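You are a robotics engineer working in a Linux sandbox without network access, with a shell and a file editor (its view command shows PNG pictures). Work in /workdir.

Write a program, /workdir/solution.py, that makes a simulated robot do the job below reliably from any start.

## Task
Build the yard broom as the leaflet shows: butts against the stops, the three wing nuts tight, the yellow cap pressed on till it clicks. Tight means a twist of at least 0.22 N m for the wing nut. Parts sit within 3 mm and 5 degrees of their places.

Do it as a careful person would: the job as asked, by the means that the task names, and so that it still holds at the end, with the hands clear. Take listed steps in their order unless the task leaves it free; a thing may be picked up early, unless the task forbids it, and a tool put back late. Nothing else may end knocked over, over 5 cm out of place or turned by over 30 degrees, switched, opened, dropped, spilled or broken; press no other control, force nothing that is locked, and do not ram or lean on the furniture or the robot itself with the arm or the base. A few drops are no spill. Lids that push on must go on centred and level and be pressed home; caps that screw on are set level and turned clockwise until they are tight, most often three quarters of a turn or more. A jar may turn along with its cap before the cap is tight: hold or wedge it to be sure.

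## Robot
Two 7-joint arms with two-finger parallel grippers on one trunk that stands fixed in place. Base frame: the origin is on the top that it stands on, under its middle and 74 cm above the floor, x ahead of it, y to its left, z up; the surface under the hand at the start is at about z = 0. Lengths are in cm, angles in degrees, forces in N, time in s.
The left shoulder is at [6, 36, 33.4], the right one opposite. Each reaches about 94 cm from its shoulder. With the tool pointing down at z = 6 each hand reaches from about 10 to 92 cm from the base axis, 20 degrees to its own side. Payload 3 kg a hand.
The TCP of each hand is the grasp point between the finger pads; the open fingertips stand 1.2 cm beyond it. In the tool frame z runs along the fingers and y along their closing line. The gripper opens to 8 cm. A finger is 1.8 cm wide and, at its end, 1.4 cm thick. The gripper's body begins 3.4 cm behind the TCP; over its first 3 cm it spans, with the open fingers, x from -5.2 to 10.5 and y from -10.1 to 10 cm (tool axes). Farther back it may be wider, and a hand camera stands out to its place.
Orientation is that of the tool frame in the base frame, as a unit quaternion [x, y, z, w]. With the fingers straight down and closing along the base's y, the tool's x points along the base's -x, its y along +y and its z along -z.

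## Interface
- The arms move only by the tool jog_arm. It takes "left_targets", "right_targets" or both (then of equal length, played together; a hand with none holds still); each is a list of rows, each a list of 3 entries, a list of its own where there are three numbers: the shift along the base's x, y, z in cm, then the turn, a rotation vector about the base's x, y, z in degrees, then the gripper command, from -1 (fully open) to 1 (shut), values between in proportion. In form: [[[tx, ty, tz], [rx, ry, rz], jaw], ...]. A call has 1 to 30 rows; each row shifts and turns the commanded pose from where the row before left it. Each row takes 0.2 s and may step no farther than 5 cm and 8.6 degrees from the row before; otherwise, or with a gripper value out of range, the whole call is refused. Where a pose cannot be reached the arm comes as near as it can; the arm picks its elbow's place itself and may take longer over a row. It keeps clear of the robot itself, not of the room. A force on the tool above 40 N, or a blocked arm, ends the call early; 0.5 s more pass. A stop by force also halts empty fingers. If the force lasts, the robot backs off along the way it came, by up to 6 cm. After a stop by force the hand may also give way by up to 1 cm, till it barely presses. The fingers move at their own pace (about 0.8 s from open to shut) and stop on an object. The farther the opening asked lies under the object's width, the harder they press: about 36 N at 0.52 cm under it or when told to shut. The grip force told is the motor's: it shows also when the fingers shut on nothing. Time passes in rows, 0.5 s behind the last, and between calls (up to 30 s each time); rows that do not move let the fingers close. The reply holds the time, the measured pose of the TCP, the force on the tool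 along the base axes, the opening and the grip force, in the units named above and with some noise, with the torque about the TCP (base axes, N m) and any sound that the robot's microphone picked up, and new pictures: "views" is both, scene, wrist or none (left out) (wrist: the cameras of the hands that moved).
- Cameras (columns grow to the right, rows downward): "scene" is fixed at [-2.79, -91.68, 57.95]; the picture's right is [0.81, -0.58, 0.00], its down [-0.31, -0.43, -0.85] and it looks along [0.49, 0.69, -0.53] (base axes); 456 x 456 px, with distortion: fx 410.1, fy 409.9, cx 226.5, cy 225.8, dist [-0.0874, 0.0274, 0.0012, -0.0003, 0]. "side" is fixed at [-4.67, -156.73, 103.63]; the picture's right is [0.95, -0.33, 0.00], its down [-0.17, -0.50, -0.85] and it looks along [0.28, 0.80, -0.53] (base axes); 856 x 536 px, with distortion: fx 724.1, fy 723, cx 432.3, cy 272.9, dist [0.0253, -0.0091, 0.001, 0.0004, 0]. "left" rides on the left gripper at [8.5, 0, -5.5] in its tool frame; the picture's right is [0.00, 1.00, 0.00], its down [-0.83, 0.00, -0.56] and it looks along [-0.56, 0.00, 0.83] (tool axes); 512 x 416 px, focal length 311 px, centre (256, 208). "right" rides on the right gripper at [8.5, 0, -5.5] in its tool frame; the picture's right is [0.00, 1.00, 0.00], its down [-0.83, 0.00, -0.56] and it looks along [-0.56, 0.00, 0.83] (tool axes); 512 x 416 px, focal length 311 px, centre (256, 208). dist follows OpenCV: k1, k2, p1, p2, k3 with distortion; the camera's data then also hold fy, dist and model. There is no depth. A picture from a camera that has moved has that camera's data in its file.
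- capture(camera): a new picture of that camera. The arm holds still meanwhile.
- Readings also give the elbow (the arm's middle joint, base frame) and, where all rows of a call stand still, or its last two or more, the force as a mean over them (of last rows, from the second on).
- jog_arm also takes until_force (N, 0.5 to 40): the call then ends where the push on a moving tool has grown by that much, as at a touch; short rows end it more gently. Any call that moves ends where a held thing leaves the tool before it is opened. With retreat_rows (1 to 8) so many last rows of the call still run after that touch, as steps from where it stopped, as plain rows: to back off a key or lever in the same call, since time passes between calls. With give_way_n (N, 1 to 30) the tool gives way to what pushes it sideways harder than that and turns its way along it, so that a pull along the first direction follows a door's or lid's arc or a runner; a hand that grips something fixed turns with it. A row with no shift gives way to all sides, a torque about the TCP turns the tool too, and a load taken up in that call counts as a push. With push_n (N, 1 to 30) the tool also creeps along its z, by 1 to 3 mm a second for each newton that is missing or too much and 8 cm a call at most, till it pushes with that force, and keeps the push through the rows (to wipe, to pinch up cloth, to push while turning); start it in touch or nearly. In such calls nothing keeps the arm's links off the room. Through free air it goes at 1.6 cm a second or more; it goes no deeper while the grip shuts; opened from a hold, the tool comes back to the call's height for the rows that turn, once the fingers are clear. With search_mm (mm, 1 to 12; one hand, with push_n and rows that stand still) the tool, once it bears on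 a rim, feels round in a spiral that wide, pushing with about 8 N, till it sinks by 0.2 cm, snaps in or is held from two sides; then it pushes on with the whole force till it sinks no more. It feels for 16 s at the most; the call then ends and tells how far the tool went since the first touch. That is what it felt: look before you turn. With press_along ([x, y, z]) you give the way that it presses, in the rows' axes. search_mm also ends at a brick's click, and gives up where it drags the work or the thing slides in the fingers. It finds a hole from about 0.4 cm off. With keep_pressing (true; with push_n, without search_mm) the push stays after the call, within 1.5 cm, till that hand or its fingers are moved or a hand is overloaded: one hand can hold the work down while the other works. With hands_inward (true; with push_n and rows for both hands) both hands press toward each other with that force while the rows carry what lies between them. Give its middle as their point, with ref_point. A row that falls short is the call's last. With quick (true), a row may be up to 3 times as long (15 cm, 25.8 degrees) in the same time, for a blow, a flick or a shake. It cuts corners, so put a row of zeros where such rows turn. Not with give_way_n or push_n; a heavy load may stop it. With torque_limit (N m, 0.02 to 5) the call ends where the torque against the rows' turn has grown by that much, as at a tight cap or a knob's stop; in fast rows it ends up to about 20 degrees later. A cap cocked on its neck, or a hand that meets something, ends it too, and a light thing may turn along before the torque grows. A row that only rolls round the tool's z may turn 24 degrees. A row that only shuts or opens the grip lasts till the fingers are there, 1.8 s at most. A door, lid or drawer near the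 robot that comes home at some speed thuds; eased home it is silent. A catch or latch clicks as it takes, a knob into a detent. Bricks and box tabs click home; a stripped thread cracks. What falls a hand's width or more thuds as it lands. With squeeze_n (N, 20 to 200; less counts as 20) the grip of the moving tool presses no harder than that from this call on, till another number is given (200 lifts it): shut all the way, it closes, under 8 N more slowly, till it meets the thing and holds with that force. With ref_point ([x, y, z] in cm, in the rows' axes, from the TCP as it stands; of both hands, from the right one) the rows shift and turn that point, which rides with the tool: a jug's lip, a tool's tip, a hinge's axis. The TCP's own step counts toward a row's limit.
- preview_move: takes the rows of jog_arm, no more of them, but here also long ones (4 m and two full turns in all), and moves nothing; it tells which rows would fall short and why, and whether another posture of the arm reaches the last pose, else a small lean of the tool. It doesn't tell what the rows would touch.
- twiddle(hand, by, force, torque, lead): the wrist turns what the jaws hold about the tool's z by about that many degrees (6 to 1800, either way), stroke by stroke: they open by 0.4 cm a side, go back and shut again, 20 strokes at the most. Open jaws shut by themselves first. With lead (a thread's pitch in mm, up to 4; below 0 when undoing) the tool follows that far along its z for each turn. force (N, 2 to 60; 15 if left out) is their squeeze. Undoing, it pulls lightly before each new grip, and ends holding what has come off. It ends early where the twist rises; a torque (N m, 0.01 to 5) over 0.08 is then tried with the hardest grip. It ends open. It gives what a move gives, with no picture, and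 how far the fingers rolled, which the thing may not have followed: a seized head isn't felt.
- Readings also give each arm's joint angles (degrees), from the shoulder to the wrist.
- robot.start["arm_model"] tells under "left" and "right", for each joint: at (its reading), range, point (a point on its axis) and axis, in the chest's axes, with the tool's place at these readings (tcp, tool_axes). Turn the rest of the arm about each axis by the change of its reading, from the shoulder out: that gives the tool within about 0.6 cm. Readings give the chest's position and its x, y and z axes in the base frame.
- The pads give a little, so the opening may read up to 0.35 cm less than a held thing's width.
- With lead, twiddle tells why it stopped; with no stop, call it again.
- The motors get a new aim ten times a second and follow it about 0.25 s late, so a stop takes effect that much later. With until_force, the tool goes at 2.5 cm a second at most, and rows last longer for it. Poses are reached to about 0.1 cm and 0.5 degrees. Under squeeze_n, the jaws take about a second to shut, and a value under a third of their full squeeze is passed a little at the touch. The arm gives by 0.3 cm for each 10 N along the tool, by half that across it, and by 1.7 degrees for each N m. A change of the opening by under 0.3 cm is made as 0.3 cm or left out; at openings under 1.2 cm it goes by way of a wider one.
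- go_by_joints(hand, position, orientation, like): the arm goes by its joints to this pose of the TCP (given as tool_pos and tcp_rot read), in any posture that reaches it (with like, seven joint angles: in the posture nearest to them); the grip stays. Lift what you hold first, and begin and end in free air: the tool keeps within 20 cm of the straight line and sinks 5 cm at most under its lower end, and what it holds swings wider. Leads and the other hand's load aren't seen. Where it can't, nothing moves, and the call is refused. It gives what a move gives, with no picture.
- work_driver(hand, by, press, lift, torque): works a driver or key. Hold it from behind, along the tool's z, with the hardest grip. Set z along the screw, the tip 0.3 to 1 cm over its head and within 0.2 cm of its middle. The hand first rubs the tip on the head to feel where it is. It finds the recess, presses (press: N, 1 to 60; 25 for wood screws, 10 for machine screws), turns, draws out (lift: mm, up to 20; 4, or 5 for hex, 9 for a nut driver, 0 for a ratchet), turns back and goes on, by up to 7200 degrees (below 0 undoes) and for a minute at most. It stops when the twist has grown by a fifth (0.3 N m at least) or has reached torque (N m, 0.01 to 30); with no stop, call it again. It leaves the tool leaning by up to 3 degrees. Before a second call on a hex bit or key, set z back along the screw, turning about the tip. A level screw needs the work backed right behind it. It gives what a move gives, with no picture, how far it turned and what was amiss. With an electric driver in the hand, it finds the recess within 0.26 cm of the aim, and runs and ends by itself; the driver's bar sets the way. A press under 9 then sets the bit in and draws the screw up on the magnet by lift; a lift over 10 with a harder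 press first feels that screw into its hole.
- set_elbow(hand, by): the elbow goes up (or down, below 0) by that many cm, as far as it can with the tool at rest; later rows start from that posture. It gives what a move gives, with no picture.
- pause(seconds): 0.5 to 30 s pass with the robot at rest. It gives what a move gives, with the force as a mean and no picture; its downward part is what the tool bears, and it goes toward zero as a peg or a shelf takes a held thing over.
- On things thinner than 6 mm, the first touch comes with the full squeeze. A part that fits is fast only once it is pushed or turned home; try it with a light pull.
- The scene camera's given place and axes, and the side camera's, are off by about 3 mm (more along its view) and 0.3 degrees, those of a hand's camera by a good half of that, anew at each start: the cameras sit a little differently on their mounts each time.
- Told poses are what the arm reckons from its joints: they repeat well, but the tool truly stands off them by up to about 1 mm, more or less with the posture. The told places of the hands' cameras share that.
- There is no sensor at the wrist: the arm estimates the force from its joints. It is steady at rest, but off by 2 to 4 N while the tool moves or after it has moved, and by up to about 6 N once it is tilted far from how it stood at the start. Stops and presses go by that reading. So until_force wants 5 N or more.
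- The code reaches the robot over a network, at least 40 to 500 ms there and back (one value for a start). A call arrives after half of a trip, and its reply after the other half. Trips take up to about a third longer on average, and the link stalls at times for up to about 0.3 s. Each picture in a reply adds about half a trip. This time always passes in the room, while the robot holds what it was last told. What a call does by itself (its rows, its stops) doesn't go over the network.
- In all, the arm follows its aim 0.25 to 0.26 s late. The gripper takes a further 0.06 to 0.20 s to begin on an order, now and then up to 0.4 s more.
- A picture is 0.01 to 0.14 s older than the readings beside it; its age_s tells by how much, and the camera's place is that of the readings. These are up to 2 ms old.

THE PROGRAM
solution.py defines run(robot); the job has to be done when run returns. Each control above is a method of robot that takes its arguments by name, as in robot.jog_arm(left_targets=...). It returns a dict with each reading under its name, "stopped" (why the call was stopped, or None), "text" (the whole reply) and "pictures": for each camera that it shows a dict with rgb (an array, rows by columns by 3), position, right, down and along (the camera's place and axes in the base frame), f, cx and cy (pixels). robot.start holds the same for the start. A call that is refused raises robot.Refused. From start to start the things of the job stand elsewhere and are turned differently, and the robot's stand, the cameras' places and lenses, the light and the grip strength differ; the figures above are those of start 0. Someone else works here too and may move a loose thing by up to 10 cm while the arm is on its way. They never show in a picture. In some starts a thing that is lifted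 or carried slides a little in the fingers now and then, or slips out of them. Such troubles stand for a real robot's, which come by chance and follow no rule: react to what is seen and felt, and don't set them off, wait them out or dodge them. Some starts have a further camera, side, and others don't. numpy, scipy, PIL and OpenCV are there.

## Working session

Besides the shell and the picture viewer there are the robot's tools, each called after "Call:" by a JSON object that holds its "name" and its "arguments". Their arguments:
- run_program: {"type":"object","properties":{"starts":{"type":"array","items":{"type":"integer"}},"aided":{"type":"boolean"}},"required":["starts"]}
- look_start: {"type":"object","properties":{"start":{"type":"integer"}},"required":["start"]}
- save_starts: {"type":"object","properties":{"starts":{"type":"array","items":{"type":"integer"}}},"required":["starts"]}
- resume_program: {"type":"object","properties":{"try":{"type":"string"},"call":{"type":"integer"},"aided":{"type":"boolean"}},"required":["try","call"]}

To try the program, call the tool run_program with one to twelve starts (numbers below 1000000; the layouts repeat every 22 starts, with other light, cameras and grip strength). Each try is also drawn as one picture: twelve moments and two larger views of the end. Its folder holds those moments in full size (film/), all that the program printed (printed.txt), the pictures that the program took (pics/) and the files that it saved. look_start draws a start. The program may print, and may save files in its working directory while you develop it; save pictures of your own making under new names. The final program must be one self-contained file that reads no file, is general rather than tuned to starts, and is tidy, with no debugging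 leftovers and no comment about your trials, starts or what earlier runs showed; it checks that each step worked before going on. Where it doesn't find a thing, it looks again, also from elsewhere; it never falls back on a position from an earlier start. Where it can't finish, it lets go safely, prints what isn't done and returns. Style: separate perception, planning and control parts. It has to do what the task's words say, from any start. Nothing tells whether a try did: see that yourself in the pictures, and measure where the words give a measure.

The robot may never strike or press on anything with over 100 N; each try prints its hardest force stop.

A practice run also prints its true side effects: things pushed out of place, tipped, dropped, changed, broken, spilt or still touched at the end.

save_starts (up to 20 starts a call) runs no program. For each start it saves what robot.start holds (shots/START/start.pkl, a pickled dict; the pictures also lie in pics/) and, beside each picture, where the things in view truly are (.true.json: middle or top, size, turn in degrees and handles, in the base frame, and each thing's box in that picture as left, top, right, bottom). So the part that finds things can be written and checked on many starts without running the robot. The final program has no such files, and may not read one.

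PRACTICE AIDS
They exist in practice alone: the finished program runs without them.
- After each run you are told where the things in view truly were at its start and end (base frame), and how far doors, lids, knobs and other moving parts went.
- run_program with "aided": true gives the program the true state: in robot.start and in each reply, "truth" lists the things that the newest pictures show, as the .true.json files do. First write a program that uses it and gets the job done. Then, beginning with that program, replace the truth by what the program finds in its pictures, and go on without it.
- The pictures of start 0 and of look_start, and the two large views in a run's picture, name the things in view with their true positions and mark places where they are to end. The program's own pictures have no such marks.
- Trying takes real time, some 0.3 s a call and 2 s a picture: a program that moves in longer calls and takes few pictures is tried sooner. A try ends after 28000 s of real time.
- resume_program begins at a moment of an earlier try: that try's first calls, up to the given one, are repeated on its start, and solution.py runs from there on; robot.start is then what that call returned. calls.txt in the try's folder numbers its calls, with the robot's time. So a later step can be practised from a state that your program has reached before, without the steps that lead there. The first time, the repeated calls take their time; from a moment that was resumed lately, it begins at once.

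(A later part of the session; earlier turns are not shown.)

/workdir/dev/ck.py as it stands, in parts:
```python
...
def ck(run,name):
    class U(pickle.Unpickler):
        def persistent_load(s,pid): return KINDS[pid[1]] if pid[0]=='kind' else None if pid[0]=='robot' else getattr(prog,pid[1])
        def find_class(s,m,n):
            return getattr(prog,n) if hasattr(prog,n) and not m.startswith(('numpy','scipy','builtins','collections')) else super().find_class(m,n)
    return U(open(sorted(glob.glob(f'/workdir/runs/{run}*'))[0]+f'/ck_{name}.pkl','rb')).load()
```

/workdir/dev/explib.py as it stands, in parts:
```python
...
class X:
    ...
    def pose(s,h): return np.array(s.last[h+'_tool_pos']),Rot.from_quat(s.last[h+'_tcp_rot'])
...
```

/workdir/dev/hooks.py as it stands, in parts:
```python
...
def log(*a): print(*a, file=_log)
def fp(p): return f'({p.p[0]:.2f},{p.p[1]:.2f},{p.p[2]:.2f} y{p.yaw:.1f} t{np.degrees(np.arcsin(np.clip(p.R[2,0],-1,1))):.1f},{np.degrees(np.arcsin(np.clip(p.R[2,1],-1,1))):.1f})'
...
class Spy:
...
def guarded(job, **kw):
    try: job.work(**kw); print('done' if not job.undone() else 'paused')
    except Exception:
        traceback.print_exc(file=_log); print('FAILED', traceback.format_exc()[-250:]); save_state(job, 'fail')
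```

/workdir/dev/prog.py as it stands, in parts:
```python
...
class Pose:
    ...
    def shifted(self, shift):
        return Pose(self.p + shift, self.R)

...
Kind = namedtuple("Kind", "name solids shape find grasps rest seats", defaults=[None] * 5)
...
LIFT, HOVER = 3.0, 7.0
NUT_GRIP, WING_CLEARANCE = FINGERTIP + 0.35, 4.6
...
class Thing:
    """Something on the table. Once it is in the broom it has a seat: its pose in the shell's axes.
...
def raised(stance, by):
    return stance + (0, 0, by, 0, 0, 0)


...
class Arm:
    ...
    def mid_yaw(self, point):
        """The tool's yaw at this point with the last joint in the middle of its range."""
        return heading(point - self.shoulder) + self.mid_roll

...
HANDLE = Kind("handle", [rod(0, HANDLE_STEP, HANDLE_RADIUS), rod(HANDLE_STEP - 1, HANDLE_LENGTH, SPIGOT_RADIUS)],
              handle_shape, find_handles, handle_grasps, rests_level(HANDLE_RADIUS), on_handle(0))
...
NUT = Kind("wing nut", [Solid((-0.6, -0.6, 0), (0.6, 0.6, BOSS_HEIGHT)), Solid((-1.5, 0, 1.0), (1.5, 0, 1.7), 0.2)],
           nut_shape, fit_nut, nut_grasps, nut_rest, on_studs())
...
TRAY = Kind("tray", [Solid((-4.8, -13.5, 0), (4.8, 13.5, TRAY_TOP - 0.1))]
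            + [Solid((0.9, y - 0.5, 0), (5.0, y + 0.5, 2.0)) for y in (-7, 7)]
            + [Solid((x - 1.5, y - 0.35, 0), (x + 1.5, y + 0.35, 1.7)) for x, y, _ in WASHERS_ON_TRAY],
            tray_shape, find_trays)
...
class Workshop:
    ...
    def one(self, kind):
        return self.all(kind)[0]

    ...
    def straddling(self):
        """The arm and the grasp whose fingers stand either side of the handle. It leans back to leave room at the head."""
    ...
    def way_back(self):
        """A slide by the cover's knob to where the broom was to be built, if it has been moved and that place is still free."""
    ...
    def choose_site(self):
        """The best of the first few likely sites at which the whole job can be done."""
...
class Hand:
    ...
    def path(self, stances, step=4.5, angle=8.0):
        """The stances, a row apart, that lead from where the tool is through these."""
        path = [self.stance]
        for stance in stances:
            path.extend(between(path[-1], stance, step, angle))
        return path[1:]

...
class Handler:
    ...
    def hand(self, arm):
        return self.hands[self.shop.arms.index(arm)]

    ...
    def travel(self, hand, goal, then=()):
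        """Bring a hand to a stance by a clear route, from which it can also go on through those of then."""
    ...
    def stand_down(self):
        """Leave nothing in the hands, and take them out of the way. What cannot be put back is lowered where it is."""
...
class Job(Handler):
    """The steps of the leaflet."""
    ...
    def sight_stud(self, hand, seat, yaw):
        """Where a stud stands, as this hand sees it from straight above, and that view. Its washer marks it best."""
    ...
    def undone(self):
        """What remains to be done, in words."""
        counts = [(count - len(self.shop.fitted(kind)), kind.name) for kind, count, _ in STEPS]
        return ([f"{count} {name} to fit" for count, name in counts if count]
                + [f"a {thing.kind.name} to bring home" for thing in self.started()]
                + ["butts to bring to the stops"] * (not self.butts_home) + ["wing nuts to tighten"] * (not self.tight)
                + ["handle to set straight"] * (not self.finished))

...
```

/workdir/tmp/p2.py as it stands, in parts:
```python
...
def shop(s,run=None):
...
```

```bash
cd /workdir; sed -n 521,1000p src/p40*.py
```

```text
        return [thing for thing in self.all(kind) if thing.seat]

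    def one(self, kind):
        return self.all(kind)[0]

    def head(self):
        """The part by which the broom's place is seen."""
        return (self.fitted(COVER) or self.all(SHELL))[0]

    def free_seats(self, kind):
        return [seat for seat in kind.seats
                if all(np.linalg.norm((seat.p - thing.seat.p)[:2]) > 1.0 for thing in self.fitted(kind))]

    def team(self):
        """The arm that works at the handle's end, and the one that works at the head meanwhile."""
        first = int(np.argmax(self.team_comforts(self.site.R[None], self.site.p[None])))
        return self.arms[first], self.arms[1 - first]

    def steadying(self, kind):
        """The arm and the grasp by which the broom can be held: by the cover's knob, the end of the handle, or the grip."""
        arm, fixed = self.team()[kind is COVER], Obstacles(self.fixtures)
        grasps = (kind.grasps(self.site) if kind is not HANDLE else
                  [Grasp(tool_pose((x, 0, FINGERTIP - 0.65), yaw), 2 * SPIGOT_RADIUS, 3.6) for x in (29, 26, 23) for yaw in (180, 0)])
        for grasp in grasps:
            if self.allows(arm, self.site @ kind.seats[0] @ grasp.tool, grasp.opening, fixed):
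                return arm, grasp._replace(peek=0.0)
        self.refused.clear()
        raise Trouble(f"the broom cannot be held by its {kind.name}")

    def straddling(self):
        """The arm and the grasp whose fingers stand either side of the handle. It leans back to leave room at the head."""
        arm, handle = self.team()[0], self.one(HANDLE)
        for (yaw, pitch), x, opening in itertools.product(((180, 22), (0, -25), (180, 12), (180, 0), (0, 0)), (30, 27, 24), (6.0, 4.4)):
            tool = tool_pose((x, 0, lowest_corner(pitch) - 0.65), yaw, pitch)
            if self.allows(arm, handle.pose @ tool, opening, self.obstacles(handle)):
                return arm, Grasp(tool, 2 * SPIGOT_RADIUS, opening)
        return self.steadying(HANDLE)

    def way_back(self):
        """A slide by the cover's knob to where the broom was to be built, if it has been moved and that place is still free."""
        ends, cover, fixed = np.outer((-30, 35), EX), self.one(COVER), Obstacles(self.fixtures)
        if (not cover.seat or np.linalg.norm(self.site(ends) - self.planned(ends), axis=1).max() < 6.0
                or self.in_the_way(moved(self.planned, balls(HEAD_ROOM.solids + FAN_ROOM.solids + LANE_ROOM.solids)), 0.0)):
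            return None
        target = self.planned @ cover.seat
        picks = self.picks(cover, cover.pose, without=[thing for thing in self.parts if thing.seat])
        ways = [Transfer(cover, arm, grasp, target) for arm, grasp in picks
                if self.allows(arm, target @ grasp.tool, grasp.opening, fixed)]
        return min(ways, key=lambda way: way.grasp.cost, default=None)

    def swing_handle(self, angle):
        """The handle, with all that is on it, has been seen at this angle to the head."""
        swung = Pose.flat(*STUDS[2], angle) @ Pose(-STUDS[2])
        for thing in self.fitted(HANDLE) + self.fitted(GRIP) + self.fitted(CAP):
            self.correct(thing, self.site @ swung @ thing.kind.seats[0])

    def seat_at(self, kind, pose):
        """The free seat, if any, into which a thing at this pose has fallen when its turn had come."""
        earlier = STEPS[:[step[0] for step in STEPS].index(kind)]
        if kind in (SHELL, GRIP, CAP) or any(self.loose(step[0]) for step in earlier):
            return None
        return next((seat for seat in self.free_seats(kind) if lies_at(kind, pose, self.site @ seat)), None)

    def turners(self, seat):
        """The arms that can give a nut in this seat half a turn at a stroke, the one with most ease first."""
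        fixed, spot = Obstacles(self.fixtures), self.site(seat.p + NUT_GRIP * EZ)
        arms = [arm for arm in self.arms if all(self.allows(arm, tool_pose(spot, arm.mid_yaw(spot) + yaw), WING_CLEARANCE, fixed)
                                                for yaw in range(-90, 91, 30))]
        return sorted(arms, key=lambda arm: -min(arm.comfort(spot), 5.0))

    def team_comforts(self, axes, origins):
        """Per arm at the handle's end and per pose of the shell: how well within reach the work of both arms lies."""
        ends = [np.min([arm.comfort(axes @ (x * EX) + origins) for x in (27, 34, 41)], axis=0) + 1.5 for arm in self.arms]
        heads = [np.min([arm.comfort(axes @ stud + origins) for stud in STUDS], axis=0) + 1.0 for arm in self.arms]
        return np.minimum(ends, heads[::-1])

    def obstacles(self, *but, also=()):
        return Obstacles([thing for thing in [*self.parts, *self.fixtures, *also] if thing not in but])

    def rooms(self, kind):
        """The rooms that the broom comes to fill before a thing of this kind is fitted.

        Till the shell is in place, bundles may lie where the fan will be.
        """
        last = 0 if kind is BUNDLE and self.loose(SHELL) else [step[0] for step in STEPS].index(kind)
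        return [Thing(room, self.site) for room in {room.name: room for _, _, room in STEPS[:last + 1]}.values()]

    def set_site(self, pose):
        """The shell is to lie here, or lies here with all that is fitted to it."""
        self.site = pose
        for thing in self.parts:
            if thing.seat:
                thing.pose = pose @ thing.seat

    def correct(self, thing, pose):
        """A part of the broom has been seen at this pose; from now on it moves with the broom from there."""
        thing.pose, thing.seat = pose, self.site.inv() @ pose

    def floor(self, spot):
        """The height of what a small thing at this spot would lie on."""
        plates = ((self.one(TRAY), rectangle(*TRAY_HALF), TRAY_TOP), (self.one(COVER), OUTLINE, COVER_THICK))
        tops = [thing.pose.p[2] + top for thing, outline, top in plates if within(outline, thing.pose.inv()(spot))]
        if self.fitted(BUNDLE) and Obstacles(self.fitted(BUNDLE)).clearances(np.array([spot]))[0] < 0.5:
            tops.append(2.5)
        return max(tops, default=0.0)

    def floors(self, spot):
        """The heights on which a small thing near this spot may lie. A nut may have fallen on its stud."""
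        on_stud = self.fitted(WASHER) and np.linalg.norm((self.site(STUDS) - spot)[:, :2], axis=1).min() < 1.5
        return {self.floor(spot + 1.5 * level(yaw)) for yaw in range(0, 360, 45)} | ({THREAD_START} if on_stud else set())

    def vacant(self, points):
        """Which of these points lie on no known thing but the tray."""
        leaflet = self.one(LEAFLET)
        local = leaflet.pose.inv()(points * (1, 1, 0))
        known = Obstacles([t for t in self.parts + self.fixtures if not t.lost and t.kind not in (TRAY, LEAFLET)])
        return (known.clearances(points) > 0.7) & ((local[:, 0] < -0.5) | (np.abs(local[:, 1]) > LEAFLET_HALF + 2))

    def is_new(self, kind, pose):
        """Whether a thing at this pose is none of those of its kind whose places are known."""
        places = [(other.middle, other.pose.p) for other in self.all(kind) if not other.lost]
        if kind is BUNDLE:
            return all(np.linalg.norm(np.cross(np.subtract(ends, pose.p), pose.R[:, 0]), axis=1).max() > 1.2
                       or np.linalg.norm(ends[1] - pose.p) > 6.0 for ends in places)
        return all(np.linalg.norm((middle - pose(middle_of(kind)))[:2]) > 1.3 for middle, _ in places)

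    def in_the_way(self, body, margin):
        return Obstacles([thing for thing in self.parts if not thing.seat]).near(body, margin)

    def site_costs(self, axes, origins):
        """Per pose of the shell: how strained the arms are there, and how much must go by way of the table."""
        def comfort(point):
            return np.array([arm.comfort(axes @ point + origins) for arm in self.arms])

        knob, fan = KNOB_X * EX, [slot(number)(15 * EX) for number in (0, 7)]
        errands = [(self.one(BAR).middle, knob, 3.0), (self.one(COVER).pose(knob), knob, 1.5),
                   (self.one(HANDLE).pose(11 * EX), 12 * EX, 0.5)]
        errands += [(bundle.pose(15 * EX), np.mean(fan, axis=0), 0.7) for bundle in self.all(BUNDLE)]
        errands += [(washer.middle, stud, 0.7) for washer in self.all(WASHER) for stud in STUDS]
        costs = sum(cost * np.all(np.minimum(comfort(place), [[arm.comfort(source)] for arm in self.arms]) < 0.5, axis=0)
                    for source, place, cost in errands)
        alone = np.min([comfort(place).max(0) for place in (*fan, *STUDS, 12 * EX)], axis=0)
        together = self.team_comforts(axes, origins).max(0)
        return costs - 2 * np.minimum(alone, 3) - np.minimum(together, 3) + 50 * (np.minimum(alone, together) < 0)

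    def roomy_sites(self):
        """The axes and origins of the shell's poses at which the broom and the hands keep clear of the fixtures."""
        fixed, axes, origins = Obstacles(self.fixtures), [], []
        spots = GRID[(GRID[:, 0] > 20) & (GRID[:, 0] < 64) & (GRID[:, 1] % 2 == 0)]
        rooms = [(fixed.clearances(GRID, z), balls([solid._replace(high=(*solid.high[:2], solid.low[2]))
                                                    for room in kinds for solid in room.solids], 3.0))
                 for z, kinds in ((1.0, (TAIL_ROOM, LANE_ROOM, FAN_ROOM, HEAD_ROOM)), (7.0, (HAND_ROOM,)))]
        for yaw in range(2, 360, 4):
            free = spots
            for clearances, body in rooms:
                for points in np.array_split(moved(Pose.flat(0, 0, 0, yaw), body), 8):
                    free = free[np.all(clearances[grid_cells(free[:, None] + points[:, :2])] > 0.9, axis=1)]
            axes += [turn(yaw * EZ)] * len(free)
            origins += [(*spot, 0.0) for spot in free]
        return np.reshape(axes, (-1, 3, 3)), np.reshape(origins, (-1, 3))

    def likely_sites(self, count):
        """Poses for the shell, well apart, that leave room for the broom; each with its cost, best first."""
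        axes, origins = self.roomy_sites()
        costs = self.site_costs(axes, origins)
        loose = Obstacles([thing for thing in self.parts if thing.kind is not SHELL])
        head, rest = balls(HEAD_ROOM.solids, 2.5), balls(FAN_ROOM.solids + LANE_ROOM.solids + TAIL_ROOM.solids, 2.5)
        found = []
        for number in np.argsort(costs)[:min(1500, np.sum(costs < 40))]:
            pose = Pose(origins[number], axes[number])
            cost = sum(2.0 if thing.kind is BUNDLE else 1.0 for thing in loose.near(moved(pose, head), 1.0))
            found.append((costs[number] + cost + 0.3 * len(loose.near(moved(pose, rest), 0.5)), pose))
        sites = []
        for cost, pose in sorted(found, key=lambda site: site[0]):
            if all(np.linalg.norm(pose(STUDS) - other(STUDS), axis=1).max() > 4.0 for _, other in sites):
                sites.append((cost, pose))
        return sites[:count]

    def rehearse(self, site):
        """Play the whole job through in thought; tell how much has to go by way of the table."""
        shop, cost = copy.copy(self), 0.0
        shop.parts, shop.site = [copy.copy(thing) for thing in self.parts], site
        if not all([shop.steadying(HANDLE), shop.steadying(COVER), *(shop.team()[1] in shop.turners(s) for s in NUT.seats[::6])]):
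            raise Trouble("the nuts are out of reach")
        for _ in range(MOST_MOVES):
            way = shop.next_move()
            if way is None:
                return cost
            way.thing.seat = way.seat
            way.thing.pose = way.target if way.seat else way.thing.kind.rest(way.target)
            cost += 0 if way.seat else 8.0 if way.grasp.opening == 0 else 3.0 if way.thing.kind in (WASHER, BAR) else 0.6
            if cost > 45:
                break
            log('   ', way.thing.kind.name, way.arm.side, 'IN' if way.seat else way.thing.middle[:2])
        raise Trouble("the plan leads nowhere")

    def choose_site(self):
        """The best of the first few likely sites at which the whole job can be done."""
        workable = []
        for cost, site in self.likely_sites(12):
            try:
                workable.append((cost + self.rehearse(site), site))
                log('site', fp(site), round(cost, 1), round(workable[-1][0], 1))
            except Trouble as trouble:
                log('site', fp(site), round(cost, 1), trouble)
                continue
            if len(workable) == 3:
                break
        if not workable:
            raise Trouble("there is no room to build the broom")
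        self.site = self.planned = min(workable, key=lambda choice: choice[0])[1]

    def parking_stance(self, arm):
        """High up and drawn in, turned away from the other arm, as far as the wall lets hand and elbow."""
        walls, pinch = Obstacles(self.all(WALL)), np.clip(27 - arm.wall + arm.shoulder[1], 0, 10)
        for yaw in np.sign(arm.shoulder[1]) * np.arange(50, -31, -10):
            stance = np.r_[arm.shoulder[:2] + (32 + pinch) * level(yaw)[:2], 42 - 0.6 * pinch, yaw, 0, 0]
            if not walls.near(moved(stance_pose(stance), gripper_balls(8.0)), 6.0):
                break
        return stance

    def allows(self, arm, tool, opening, obstacles, peek=0.0):
        """Whether the arm can come down to this tool pose from above."""
        if tool.R[2, 2] > -0.3 or np.linalg.norm((tool.p - arm.shoulder)[:2]) > 90:
            return False
        stance, hand = arm.stance(tool), gripper_balls(round(opening, 1))
        body, above = moved(tool, hand), [backed(stance, HOVER), backed(stance, HOVER, peek)]
        way = np.array([stance, raised(stance, LIFT), *above])
        return (lowest(body) > -0.05 and arm.ease(way) > 0 and not obstacles.near(body, 0.1)
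                and not any(other is arm and np.all(np.abs(stance - failed) < (2, 2, 10, 12, 5, 5)) for other, failed in self.refused)
                and not obstacles.arm_gaps(arm, way).any() and arm.passes(way, self.barriers[arm], self.caution)
                and not any(obstacles.near(moved(stance_pose(up), hand), 0.9) for up in above))

    def picks(self, thing, pose, exact=False, without=(), also=(), under=np.inf):
        """The arms and grasps, under a cost, by which a thing at this pose can be taken, were some things gone or others there."""
        obstacles = self.obstacles(thing, *without, also=also)
        askew = thing.kind not in (GRIP, CAP) and not is_level(pose) or thing.kind in (GRIP, CAP) and abs(pose.R[2, 0]) > 0.09
        if exact and askew or obstacles.pin(moved(pose, balls(thing.kind.solids))):
            return []
        grasps = [grasp._replace(peek=grasp.peek * exact) for grasp in thing.kind.grasps(pose)
                  if grasp.cost < under and (grasp.exact or not exact)]
        return [(arm, grasp) for grasp in grasps for arm in self.arms
                if self.allows(arm, pose @ grasp.tool, grasp.opening, obstacles, grasp.peek)
                and not obstacles.near(moved(pose @ grasp.tool, gripper_balls(round(grasp.width, 1))), 0.0)]
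< truncated lines 245-256 >
...llows(arm, self.site @ seat @ grasp.tool, grasp.opening, fixed))

    def fitters(self, thing, seats):
        """The arms that can put a thing in one of these seats."""
        grasps = [grasp for grasp in thing.kind.grasps(self.site @ seats[0]) if grasp.exact]
        return [arm for arm in self.arms if any(self.fittings(thing, [(arm, grasp) for grasp in grasps], seats))]

    def deliveries(self, thing, seats):
        """The ways to bring a thing to one of these seats, best first."""
        return sorted(self.fittings(thing, self.picks(thing, thing.pose, exact=True), seats), key=self.effort)

    def parkings(self, thing, picks, takers):
        """Ways to set a thing down clear of all else and of the broom, best within reach of one of the takers."""
        others = self.obstacles(thing)
        room = np.min([others.clearances(GRID) - 1.6, Obstacles(self.rooms(thing.kind)).clearances(GRID) - 2.0,
                       GRID[:, 0] - 12.0, 78.0 - GRID[:, 0]], axis=0)
        spots = GRID[(room > 0) & np.all(GRID % 2 == 0, axis=1)]
        spots = np.column_stack([spots, np.zeros(len(spots))])
        reach = np.max([arm.comfort(spots) for arm in takers], axis=0)
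        base = np.linalg.norm(spots - thing.middle, axis=1) / 10 - np.minimum(reach, 0) * 2 - np.minimum(reach, 8) / 3
        body, choices = balls(thing.kind.solids, 2.5), []
        for number, (arm, grasp) in enumerate(picks[:12]):
            for spin in range(-180, 180, 15):
                tool = tool_pose((0, 0, 0), arm.stance(thing.pose @ grasp.tool)[3] + spin, grasp.put)
                target = tool @ grasp.tool.inv()
                height = 0.08 - min(lowest(moved(target, body)), -lowest_corner(grasp.put))
                target = target.shifted(height * EZ - target(middle_of(thing.kind)) * (1, 1, 0))
                tool, footprint = target @ grasp.tool, moved(target, body)
                need = footprint[:, 3] + 6.0 * (footprint[:, 2] > 6)
                spare = np.min(room[grid_cells(spots[:, None, :2] + footprint[:, :2])] - need, axis=1)
                free = spots[spare > 0]
                if not len(free):
                    continue
                stances = arm.stance(tool) + np.column_stack([free, np.zeros_like(free)])
                ease = np.minimum(arm.eases(stances), arm.eases(raised(stances, LIFT)))
                costs = ((base - np.minimum(spare, 2.5))[spare > 0] + grasp.cost + number / 4 + abs(spin) / 60
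                         - np.minimum(ease, 4) / 2 + 1000 * (ease <= 0))
                for rank in range(8):
                    best = np.argmin(costs)
                    if costs[best] < 500:
                        choices.append((costs[best] + rank, arm, grasp, target.shifted(free[best])))
                    costs[np.linalg.norm(free - free[best], axis=1) < 5.0] += 1000
        for _, arm, grasp, target in sorted(choices, key=lambda choice: choice[0]):
            if self.allows(arm, target @ grasp.tool, grasp.opening, others):
                yield Transfer(thing, arm, grasp, target)

    def side_step(self, thing, seats=None):
        """A move of a thing to where it can be fitted from, or at least nearer to that; None if there is none.

        Without seats it must go in any case, and any place will do from which it can be taken again.
        """
        wanted, rooms = seats or self.free_seats(thing.kind), self.rooms(thing.kind)
        takers = self.fitters(thing, wanted) or self.arms
        picks = sorted(self.picks(thing, thing.pose), key=lambda pick: self.effort(Transfer(thing, *pick, thing.pose)))

        def merit(pose):
            if any(self.fittings(thing, self.picks(thing, pose, exact=True, also=rooms), wanted)):
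                return 3
            arms = [arm for arm, _ in self.picks(thing, pose, also=rooms, under=LAST_RESORT)]
            return bool(arms) + any(arm in takers for arm in arms)

        best = (merit(thing.pose) if seats else 0, None)
        for count, way in enumerate(itertools.islice(self.parkings(thing, picks, takers) if picks else (), 150)):
            best = max(best, (merit(thing.kind.rest(way.target)), way), key=lambda choice: choice[0])
            if best[0] == 3 or best[1] and (count > 60 or way.grasp.cost >= LAST_RESORT and best[0] == 2):
                break
        return best[1]

    def drag(self, thing):
        """A pull of a thing, under the shut fingers, to where it can be taken or has more room; None if there is none."""
        others, body, middle = self.obstacles(thing), thing.body, thing.middle
        gaps = others.gaps(body, 2.0)
        top = np.max((body[:, 2] + body[:, 3])[np.linalg.norm((body[:, :3] - middle)[:, :2], axis=1) < 1.6])
        tools = [tool_pose((*middle[:2], top), yaw, pitch) @ Pose((-0.9 * np.sign(pitch), aside, -FINGERTIP))
                 for aside in (0, 0.8, -0.8) for pitch in (0, -20, 20) for yaw in thing.pose.yaw + np.arange(90, 450, 30)]
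        touches = [(arm, tool) for tool in tools for arm in self.arms if self.allows(arm, tool, 0.0, others)]
        merits = []
        for yaw, length in itertools.product(thing.pose.yaw + np.arange(0, 360, 30), (2.0, 4.0, 7.0)) if touches else ():
            shift = length * level(yaw)
            steps = [body + (*share * shift, 0) for share in np.linspace(0.2, 1, 5)]
            if np.all(others.gaps(np.vstack(steps), 2.0) > np.minimum(gaps, 0.2) - 0.15):
                costs = [grasp.cost for _, grasp in self.picks(thing, thing.pose.shifted(shift))]
                merits.append((np.sum(others.gaps(steps[-1], 2.0) - gaps) + 10 - min(costs, default=60) / 6 - length / 5, shift))
        for merit, shift in sorted(merits, key=lambda choice: -choice[0]):
            for arm, tool in touches[:24] if merit > 0 else ():
                if all(self.allows(arm, tool.shifted(share * shift), 0.0, others) for share in (0.5, 1)):
                    return Transfer(thing, arm, Grasp(thing.pose.inv() @ tool, 0.0, 0.0, touch=True), thing.pose.shifted(shift))

    def rolling(self, handle):
        """A stroke of the shut fingers across the handle that rolls its hole toward the top; None if there is no room."""
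        others = self.obstacles(handle)
        aside = HANDLE_RADIUS * np.radians(np.clip(handle.roll, -70, 70)) + 0.2 * np.sign(handle.roll)
        shift = aside * handle.pose.R[:, 1]
        for x, yaw, arm in itertools.product((15, 12.5, 17.5), (90, -90), self.arms):
            tool = tool_pose((x, -aside / 4, HANDLE_RADIUS + FINGERTIP), yaw)
            if (not others.near(handle.body + (*shift, 0), 0.1)
                    and all(self.allows(arm, (handle.pose @ tool).shifted(share * shift), 0.0, others) for share in (0, 1))):
                return Transfer(handle, arm, Grasp(tool, 0.0, 0.0, touch=True), handle.pose.shifted(shift))
        return None

    def make_way(self, things, seats=None):
        """A side step of one of these things or, failing that, of a thing that keeps the hands from one; at last a drag."""
        blockers = (other for thing in things for other in self.parts if other is not thing and not other.seat
                    and len(self.picks(thing, thing.pose, without=[other])) > len(self.picks(thing, thing.pose)))
        stuck = [thing for thing in things if self.dragging and not self.picks(thing, thing.pose)]
        neighbours = (other for thing in stuck for other in self.in_the_way(thing.body, 2.0) if other is not thing)
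        for way in itertools.chain((self.side_step(thing, seats) for thing in things), map(self.side_step, blockers),
                                   map(self.drag, itertools.chain(stuck, neighbours))):
            if way:
                return way
        raise Trouble(f"the {things[0].kind.name} cannot be moved")

    def next_bundle(self):
        """A move toward filling the groove that has least in its way, best with a bundle that is in the way."""
        body = balls(BUNDLE.solids)
        blocked = {seat: self.in_the_way(moved(self.site @ seat, body), 2.0) for seat in self.free_seats(BUNDLE)}
        seat = min(blocked, key=lambda s: len(blocked[s]) - 0.9 * any(thing.kind is BUNDLE for thing in blocked[s]))
        bundles = sorted([thing for thing in blocked[seat] if thing.kind is BUNDLE] or self.loose(BUNDLE),
                         key=lambda bundle: -sum(bundle in things for things in blocked.values()))
        if any(thing is not bundles[0] for thing in blocked[seat]):
            return self.make_way([t for t in blocked[seat] if t.kind is not BUNDLE] or bundles[::-1])
        ways = (way for bundle in bundles for way in self.deliveries(bundle, [seat]))
        return next(ways, None) or self.make_way(bundles, [seat])

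    def hemmed_in(self):
        """The parts that can be taken now, but not once the broom has grown beside them."""
        for thing in self.parts:
            rooms = self.rooms(thing.kind) if thing.kind in (WASHER, NUT, GRIP, CAP) else self.rooms(SHELL)
            if (thing.kind is not SHELL and Obstacles(rooms).near(thing.body, 10.0) and self.picks(thing, thing.pose)
                    and not self.picks(thing, thing.pose, also=rooms)):
                yield thing

    def next_part(self, kind, room):
        """A move toward filling the seat of this kind that the fewest loose parts can get to."""
        blockers = [t for t in self.in_the_way(moved(self.site, balls(room.solids)), 1.0) if t.kind is not kind]
        if blockers:
            return self.make_way(blockers)
        if kind is HANDLE and abs(self.one(HANDLE).roll) > MOST_ROLL:
            return self.rolling(self.one(HANDLE)) or self.make_way(self.loose(HANDLE))
        if kind is SHELL:
            for way in filter(None, map(self.side_step, self.hemmed_in())):
                return way
        groups = [list(seats) for _, seats in itertools.groupby(self.free_seats(kind), lambda seat: tuple(seat.p))]
        seats, ways = min(((seats, [way for thing in self.loose(kind) for way in self.deliveries(thing, seats)])
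                           for seats in groups), key=lambda choice: len({way.thing for way in choice[1]}))
        if not ways:
            return self.make_way(self.loose(kind), seats)
        return min(ways, key=self.effort)

    def next_move(self):
        """The transfer that the job calls for next; None when all is fitted. The means grow bolder till there is one."""
        for self.caution, self.dragging in ((CAUTION, False), (DARING, False), (DARING, True)):
            try:
                return self.plan_move()
            except Trouble:
                if self.dragging:
                    self.refused.clear()
                    raise

    def plan_move(self):
        """A standing grip is laid down early, lest it be knocked over; else the leaflet sets the order."""
        grip = self.one(GRIP)
        if is_upright(grip.pose, 0) and self.picks(grip, grip.pose, under=LAST_RESORT):
            way = self.side_step(grip)
            if way and way.grasp.cost < LAST_RESORT:
                return way
        for kind, _, room in STEPS:
            if self.loose(kind):
                return self.next_bundle() if kind is BUNDLE else self.next_part(kind, room)
        return None

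    def routes(self, arm, start, goal, opening, load, obstacles, barrier):
        """Ways from one stance to another, clear of the obstacles and the other arm: up, across, by a hub if need be, down.

        A way may come as near to a thing as its ends do. A tool that leans far may be righted before it rises.
        """
        bodies = ([] if load is None else [load]) + [gripper_balls(round(opening, 1))]
        first_gap, last_gap = (gap_between(arm.bulk(end), barrier) - 0.3 for end in (start, goal))
        leeway = min(CAUTION, first_gap, max(last_gap, DARING - 1.0))
        margins = [np.minimum(obstacles.gaps(moved(stance_pose(start), body), 0.9),
                              np.maximum(obstacles.gaps(moved(stance_pose(goal), body), 0.9), 0.1)) - 0.1 for body in bodies]
        floors = [min(lowest(moved(stance_pose(start), body)) - 0.1, 0.5) for body in bodies]
        arm_margins = obstacles.arm_gaps(arm, start) * 1.1

        def clear(stances):
            stances = np.vstack([between(a, b, 2.5, 6.0) for a, b in zip([start, *stances], stances)])
            if (arm.ease(stances) < min(0.0, arm.ease(start) - 1.0) or not arm.passes(stances, barrier, leeway)
                    or np.any(obstacles.arm_gaps(arm, stances) < arm_margins)):
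                return False
            axes = stance_axes(stances)
            for body, margin, floor in zip(bodies, margins, floors):
                points = (body[:, :3] @ axes.transpose(0, 2, 1) + stances[:, None, :3]).reshape(-1, 3)
                swept = np.column_stack([points, np.tile(body[:, 3], len(stances))])
                if (lowest(swept) < floor or np.any(obstacles.gaps(swept, 0.9) < margin)
                        or body is load and gap_between(swept, barrier[:len(arm.HAND_BULK)]) < 2.0):
                    return False
            return True

        first, last = (end * (1, 1, 1, 1, 0, 0) for end in (start, goal))
        crossings = [[start, goal], [start, first, last, goal]]
        for x, y in itertools.product(range(30, 62, 6), range(-48, 84, 8)):
            turns = [np.array([x, y, 0, yaw, 0, 0]) for yaw in (start[3], (start[3] + goal[3]) / 2, goal[3])]
            crossings += [[start, turns[1], goal], [start, *turns[::2], goal], [start, first, *turns[::2], last, goal]]
        choices = [(rise + 3 * len(way) + np.linalg.norm(np.diff(np.array(way)[:, :2], axis=0), axis=1).sum(), rise, way)
                   for way in crossings for rise in (0, 3, 7, 12, 20, 30)]
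        for _, rise, way in sorted(choices, key=lambda choice: choice[0])[:400]:
            way = np.array(way)
            way[:, 2] = np.maximum(way[:, 2], min(start[2], goal[2]) + rise)
            righted = [[first, way[0] * (1, 1, 1, 1, 0, 0), *way[1:]]] * int(abs(start[4]) > 25)
            yield from ([*stances, goal] for stances in filter(clear, [way, *righted]))

    def lookouts(self):
        """Spots from over which the whole of the work's part of the table can be seen."""
        first, last = self.one(OTHER_WORK).pose.p[1] + 12, self.all(WALL)[-1].pose.p[1] - 18
        return np.array(list(itertools.product((30, 54), np.linspace(first, last, 5))))

    def viewpoints(self, arm, eye, near):
        """Stances that put the hand camera at this place, looking down; those like a given stance first."""
        tools = [tool_pose(eye, near[3] + yaw, -20) @ Pose(-CAMERA_MOUNT.p) for yaw in range(0, 360, 20)]
        obstacles = self.obstacles()
        stances = [arm.stance(tool) for tool in tools
                   if self.allows(arm, tool, 8.0, obstacles) and not obstacles.near(moved(tool, gripper_balls(8.0)), 1.5)]
        return sorted(stances, key=lambda s: abs(s[3] - near[3]) / 30 - min(arm.ease(s), 4.0))
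```

```bash
cd /workdir; cat tmp/p2.py; cat dev/hooks.py; cat dev/full.py; cat dev/ck.py; cat dev/ed.py; cat build.py
```

```text
import sys; sys.path.insert(0,'/workdir/dev')
from tl import *
buf=[]
def log(*a):
    if a[0]=='   ': buf.append(a[1][:4]+a[2][0].upper()+('' if isinstance(a[3],str) else '>%.0f,%.0f'%tuple(a[3])))
    else:
        t=' '.join(b for b in buf if '>' in b or VERB>400); print('  ',*a,'|',t[-VERB:],flush=True); buf.clear()
prog.log=log; prog.fp=lambda p:f'({p.p[0]:.0f},{p.p[1]:.0f},{p.yaw:.0f})'
import os
VERB=int(os.environ.get('VERB',150))
KINDS={k.name:k for k in vars(prog).values() if isinstance(k,Kind)}
S0=pickle.load(open('/workdir/shots/0/start.pkl','rb'))
EXTRA={12:[lying_nut((60.5,10,0),40),Pose.flat(50.3,-3,.8,0)],15:[Pose((43.31,27.72,.7),lying_nut((0,0,0),139.7-90).R)]}
def shop(s,run=None):
    d=run or sorted(glob.glob(f'/workdir/runs/02[234]_start{s}/shop.pkl'))[-1]
    parts,fx=pickle.load(open(d,'rb'))
    w=Workshop([Arm(h,S0['arm_model'][h],S0['chest position']) for h in('left','right')])
    w.parts=[Thing(KINDS[n],Pose(p,R)) for n,p,R in parts]; w.fixtures=[Thing(KINDS[n],Pose(p,R)) for n,p,R in fx]
    wall=w.all(WALL)[-1].pose.p[1]
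    for arm,other in zip(w.arms,w.arms[::-1]):
        arm.wall=wall; arm.parking=w.parking_stance(arm); w.barriers[other]=arm.barrier(arm.parking)
    if not run:
        if s==18: w.parts=[t for t in w.parts if not(t.kind is NUT and t.pose.p[0]<25)]+[Thing(NUT,Pose((61.46,47.02,.7),lying_nut((0,0,0),-44.5+90).R))]
        if s==13: [t for t in w.all(NUT) if abs(t.pose.p[1]-24.6)<.5][0].pose.p[2]=1.5
        w.parts+=[Thing(NUT,p) for p in EXTRA.get(s,[])]
    return w
def plan(s):
    w=shop(s); t=time.time(); print('start',s,'tray',prog.fp(w.one(TRAY).pose))
    try: w.choose_site()
    except Trouble as e: print('  FAIL',e,round(time.time()-t)); return
    print('  ->',prog.fp(w.site),round(time.time()-t),flush=True)
if __name__=='__main__':
    for s in sys.argv[1:]: plan(int(s))


# ---------------- dev hooks (not in the final program) ----------------
import sys, pickle, time, os, traceback
np.set_printoptions(precision=2, suppress=True, linewidth=220)
_log = open('log.txt', 'w', buffering=1)
_out = sys.stdout
def log(*a): print(*a, file=_log)
def fp(p): return f'({p.p[0]:.2f},{p.p[1]:.2f},{p.p[2]:.2f} y{p.yaw:.1f} t{np.degrees(np.arcsin(np.clip(p.R[2,0],-1,1))):.1f},{np.degrees(np.arcsin(np.clip(p.R[2,1],-1,1))):.1f})'
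def swivel(r, h):
    sh = np.array([6, 36 if h == 'left' else -36, 33.4]); z = Rotation.from_quat(r[h + '_tcp_rot']).as_matrix()[:, 2]
    hub = np.array(r[h + '_tool_pos']) - 20.7 * z - sh
    return float(np.cross(EZ, unit(hub * (1, 1, 0))) @ (np.array(r[h + '_elbow']) - sh))
class Spy:
    def __init__(s, robot, n0=0): s.r = robot; s.n = n0; s.start = robot.start; s.Refused = robot.Refused
    def __getattr__(s, name):
        f = getattr(s.r, name)
        def call(**kw):
            r = f(**kw); s.n += 1; s.last = r
            hs = [h for h in ('left', 'right') if h + '_targets' in kw or kw.get('hand') == h]
            opts = {k: v for k, v in kw.items() if not k.endswith('_targets')}
            if name == 'preview_move':
                short = [r.get(h + ' hand would fall short') for h in hs]
                if any(short): log(f'  #{s.n} preview', hs, str(short)[:160])
                return r
            t = ''
            for h in hs:
                q = Rotation.from_matrix(Rotation.from_quat(r[h + '_tcp_rot']).as_matrix() * (-1, 1, -1)).as_euler('ZYX', degrees=True) * (1, -1, 1)
                t += f" {h[0].upper()}{len(kw.get(h + '_targets', []))} {np.array(r[h + '_tool_pos'])} {np.round(q, 1)} F{np.array(r[h + '_wrist_force'])} Mz{r[h + '_moment'][2]} w{r[h + '_width']} e{swivel(r, h):.0f}"
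            extra = {k: v for k, v in r.items() if not k.startswith(('left', 'right', 'chest')) and k not in ('text', 'clock', 'pictures', 'stopped', 'truth')}
            log(f"  #{s.n} {r['clock']:.1f}{'' if name == 'jog_arm' else ' ' + name}{t}", opts or '', r['stopped'] or '', extra or '')
            return r
        return call
_views = []
_look = Hand.look
def _spy_look(self):
    v = _look(self); v.n = self.robot.n
    P = dict(self.reply['pictures'][self.side]); P['rgb'] = np.asarray(P['rgb'], np.uint8)
    P.update(hand=self.side, width=self.width, offset=(self.camera.offset.p, self.camera.offset.R), gains=self.camera.gains, truth=self.reply.get('truth'))
    if SAVE_VIEWS: pickle.dump(P, open(f'v{v.n:04d}.pkl', 'wb'))
    return v
SAVE_VIEWS = True
Hand.look = _spy_look
KINDS = {k.name: k for k in list(globals().values()) if isinstance(k, Kind)}
class _P(pickle.Pickler):
    def persistent_id(s, o):
        if isinstance(o, Kind): return ('kind', o.name)
        if isinstance(o, Spy): return ('robot',)
        if isinstance(o, type) and o.__name__ in globals() and globals()[o.__name__] is o and o.__module__ == Pose.__module__: return ('class', o.__name__)
def save_state(job, name):
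    rep = {h: h.reply for h in job.hands}
    for h in job.hands: h.reply = None
    _P(open(f'ck_{name}.pkl', 'wb')).dump(job)
    for h in job.hands: h.reply = rep[h]
    log(f'== checkpoint {name} at call {job.hands[0].robot.n}')
    open('ck.txt', 'a').write(f'{name} {job.hands[0].robot.n}\n')
def load_state(robot, run, name):
    n = [int(l.split()[1]) for l in open(f'/workdir/runs/{run}/ck.txt') if l.split()[0] == name][-1]
    spy = Spy(robot, n)
    class U(pickle.Unpickler):
        def persistent_load(s, pid): return KINDS[pid[1]] if pid[0] == 'kind' else spy if pid[0] == 'robot' else globals()[pid[1]]
    job = U(open(f'/workdir/runs/{run}/ck_{name}.pkl', 'rb')).load()
    for h in job.hands: h.read(robot.start)
    return job
_survey = Handler.survey
def _spy_survey(self, tour):
    pics = []; _pic = Hand.picture
    def pic(h):
        P = _pic(h); Q = dict(P); Q['rgb'] = np.asarray(Q['rgb'], np.uint8); Q.update(hand=h.side, width=h.width); pics.append(Q); return P
    Hand.picture = pic
    try: return _survey(self, tour)
    finally:
        Hand.picture = _pic
        k0 = len([f for f in os.listdir('.') if f.startswith('sv')])
        for k, Q in enumerate(pics): pickle.dump(Q, open(f'sv{k0 + k}.pkl', 'wb'))
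Handler.survey = _spy_survey
def dump_shop(w, name='shop.pkl'):
    pickle.dump(([(t.kind.name, t.pose.p, t.pose.R) for t in w.parts], [(t.kind.name, t.pose.p, t.pose.R) for t in w.fixtures]), open(name, 'wb'))
def checkpoint(job):
    save_state(job, f'p{job.progress():g}'); log('cpu', round(time.process_time()))
def guarded(job, **kw):
    try: job.work(**kw); print('done' if not job.undone() else 'paused')
    except Exception:
        traceback.print_exc(file=_log); print('FAILED', traceback.format_exc()[-250:]); save_state(job, 'fail')
_run = run
MOST_TROUBLES = 6
def run(robot):
    job, t0 = Job(Spy(robot)), time.time()
    guarded(job, until=lambda: time.time() - t0 > 60 * 125)
    try: job.stand_down()
    except Exception: traceback.print_exc(file=_log); print('STAND DOWN FAILED')
    if job.undone(): print(job.undone())
    log('END', job.undone(), 'cpu', round(time.process_time()), 'wall min', round((time.time() - t0) / 60))
"""Load a checkpoint offline."""
import sys; sys.path.insert(0,'/workdir/dev')
from tl import *
import prog
prog.log=lambda *a:None; prog.fp=f
KINDS={k.name:k for k in vars(prog).values() if isinstance(k,Kind)}
def ck(run,name):
    class U(pickle.Unpickler):
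        def persistent_load(s,pid): return KINDS[pid[1]] if pid[0]=='kind' else None if pid[0]=='robot' else getattr(prog,pid[1])
        def find_class(s,m,n):
            return getattr(prog,n) if hasattr(prog,n) and not m.startswith(('numpy','scipy','builtins','collections')) else super().find_class(m,n)
    return U(open(sorted(glob.glob(f'/workdir/runs/{run}*'))[0]+f'/ck_{name}.pkl','rb')).load()
def sub(path, old, new):
    path='/workdir/src/'+[f for f in __import__('os').listdir('/workdir/src') if f.startswith(path)][0]
    s=open(path).read()
    assert s.count(old)==1, (path, s.count(old), old[:60])
    open(path,'w').write(s.replace(old,new))
def cut(path, a, b, new):
    path='/workdir/src/'+[f for f in __import__('os').listdir('/workdir/src') if f.startswith(path)][0]
    s=open(path).read()
    assert s.count(a)==1, (path, s.count(a), a)
    i=s.index(a); j=s.index(b,i+1) if b else len(s)
    open(path,'w').write(s[:i]+new+s[j:])
import glob,sys
parts=sorted(glob.glob('/workdir/src/p*.py'))
code=''.join(open(p).read() for p in parts)
open('/workdir/dev/prog.py','w').write(code)
if len(sys.argv)>1:
    extra='' if sys.argv[1]=='final' else open('/workdir/dev/hooks.py').read()+''.join(open(f'/workdir/dev/{a}').read() for a in sys.argv[1:] if a!='dbg')
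    open('/workdir/solution.py','w').write(code+extra)
```

```bash
cd /workdir; python3 build.py full.py; cat > tmp/p3.py <<'E'
import sys; sys.path.insert(0,'/workdir/tmp')
from p2 import *
for s in sys.argv[1:]:
    w=shop(int(s),glob.glob(f'/workdir/runs/042_start{s}*/shop.pkl')[0]); t=time.time(); print('start',s,'layout',int(s)%22,'tray',prog.fp(w.one(TRAY).pose))
    try: w.choose_site(); print('  ->',prog.fp(w.site),round(time.time()-t),flush=True)
    except Trouble as e: print('  FAIL',e,round(time.time()-t))
E
(timeout 500 python3 tmp/p3.py 47 48 > tmp/o1.txt 2>&1 &); timeout 500 python3 tmp/p3.py 51 52 > tmp/o2.txt 2>&1; sleep 20; cat tmp/o1.txt tmp/o2.txt
```

```text
start 47 layout 3 tray (50,38,7)
   site (41,16,98) -3.7 10.3 | gripL>22,8 bundL>62,-10 wingL>60,38 capR>32,23 capR>60,12 handL>32,68 shelR>30,32 wingL>60,20 wingL>52,58 wingL>64,-4 wingL>52,58
   site (37,16,90) -3.4 2.6 | gripL>24,66 handR>62,0 capL>58,20 wingR>20,16 shelR>28,38 bundL>38,56 wingL>60,12 wingL>18,6 wingL>60,-4 wingR>18,6
   site (34,18,86) -2.0 3.4 | gripL>24,66 handR>62,0 capL>58,20 shelR>34,44 wingL>54,10 wingL>50,6 wingL>60,4 wingL>54,14 wingR>54,-12
  -> (37,16,90) 69
start 48 layout 4 tray (52,35,-1)
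   site (42,16,90) -4.9 0.5 | gripL>68,62 handR>20,6 capL>60,18 bundL>24,-10 bundR>24,-4 wingL>62,38 wingL>52,58 wingL>64,50 wingL>54,58
   site (38,16,86) -4.6 0.8 | gripL>68,62 handR>20,8 capL>56,16 bundL>30,60 bundR>58,-6 wingL>62,38 wingL>50,58 wingL>62,22 wingL>50,56
   site (37,20,82) -2.6 2.2 | gripL>68,62 handL>30,60 capL>54,16 bundR>54,-6 wingL>62,38 wingL>52,58 wingL>62,14 wingL>54,4
  -> (42,16,90) 47
start 51 layout 7 tray (52,14,-3)
   site (33,10,74) -5.5 0.5 | gripR>58,32 wingR>56,-10 handL>70,44 bundL>34,28 bundL>34,26 capR>48,-6 coveL>56,46 wingL>62,-26 wingL>66,28 wingL>60,42
   site (33,-2,-62) -5.4 0.6 | gripR>70,-34 handL>70,44 capR>48,-6 bundL>56,-18 bundL>44,-28 bundL>36,-24 wingR>42,20 wingL>42,20 wingL>60,32 wingL>58,42
   site (33,12,62) -5.1 0.3 | gripR>58,32 handL>70,44 bundL>36,-30 bundL>58,-24 coveL>40,52 wingR>50,-6 wingR>50,-6 wingL>66,28 wingL>60,42
  -> (33,12,62) 66
start 52 layout 8 tray (54,35,1)
   site (39,18,90) -4.2 0.6 | gripL>26,62 handL>34,72 capL>58,16 wingR>22,14 bundR>18,-6 wingR>18,4 wingR>58,8 wingL>20,6
   site (34,16,78) -2.4 3.0 | gripL>32,66 bundL>44,48 handL>30,72 capL>54,16 wingR>46,-12 bundR>54,-10 wingR>50,-4 wingR>54,8 wingL>54,8
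   site (43,16,86) -2.3 3.1 | gripL>34,66 handR>30,24 capL>60,14 wingL>26,8 wingL>64,48 wingL>46,70 bundR>18,-4 wingL>56,56 wingL>56,56
  -> (39,18,90) 42
```

```bash
cd /workdir; cat > tmp/w1.py <<'E'
import sys; sys.path.insert(0,'/workdir/dev')
from ck import *
job=ck('042_start46','p23'); w=job.shop
w.planned=w.site
arm,g=w.straddling(); print(arm.side, arm.stance(w.one(HANDLE).pose@g.tool), g.opening)
print(w.way_back())
w.planned=w.site.shifted((5,-6,0)); way=w.way_back(); print(way and (way.arm.side, way.target.p))
E
python3 tmp/w1.py
cat > dev/nonut.py <<'E'
_run = run
MOST_TROUBLES = 6
def _fit_nut(self, way):
    nut = way.thing
    self.shop.fixtures.append(Thing(Kind("spare", NUT.solids), nut.pose))
    nut.seat, nut.home = way.seat, True
    nut.pose = self.shop.site @ nut.seat
    log('SKIPPED NUT')
def _turn_tight(self, hand, nut):
    if not getattr(self, 'peeked', 0) > 2:
        self.peeked = getattr(self, 'peeked', 0) + 1
        middle, hand.opening = hand.arm.mid_yaw(nut.pose.p), WING_CLEARANCE
        spot, view = self.sight_stud(hand, nut.seat, middle + 45)
        stance = np.r_[spot, nut.seat.p[2] + NUT_GRIP, middle + 60, 0, 0]
        self.travel(hand, raised(stance, LIFT + 1), [stance, stance - (0, 0, 0, 150, 0, 0)])
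    return 0
Job.fit_nut, Job.turn_tight = _fit_nut, _turn_tight
def run(robot):
    job, t0 = Job(Spy(robot)), time.time()
    guarded(job, until=lambda: time.time() - t0 > 60 * 50)
    try: job.stand_down()
    except Exception: traceback.print_exc(file=_log); print('STAND DOWN FAILED')
    if job.undone(): print(job.undone())
    log('END', job.undone(), 'cpu', round(time.process_time()), 'wall min', round((time.time() - t0) / 60))
E
python3 build.py nonut.py; python3 -c "import solution"; rm -f log.txt
```

```text
left [ 38.884  38.288   2.361 -86.923  12.      0.   ] 6.0
None
('left', array([45.553,  1.238,  2.8  ]))
```

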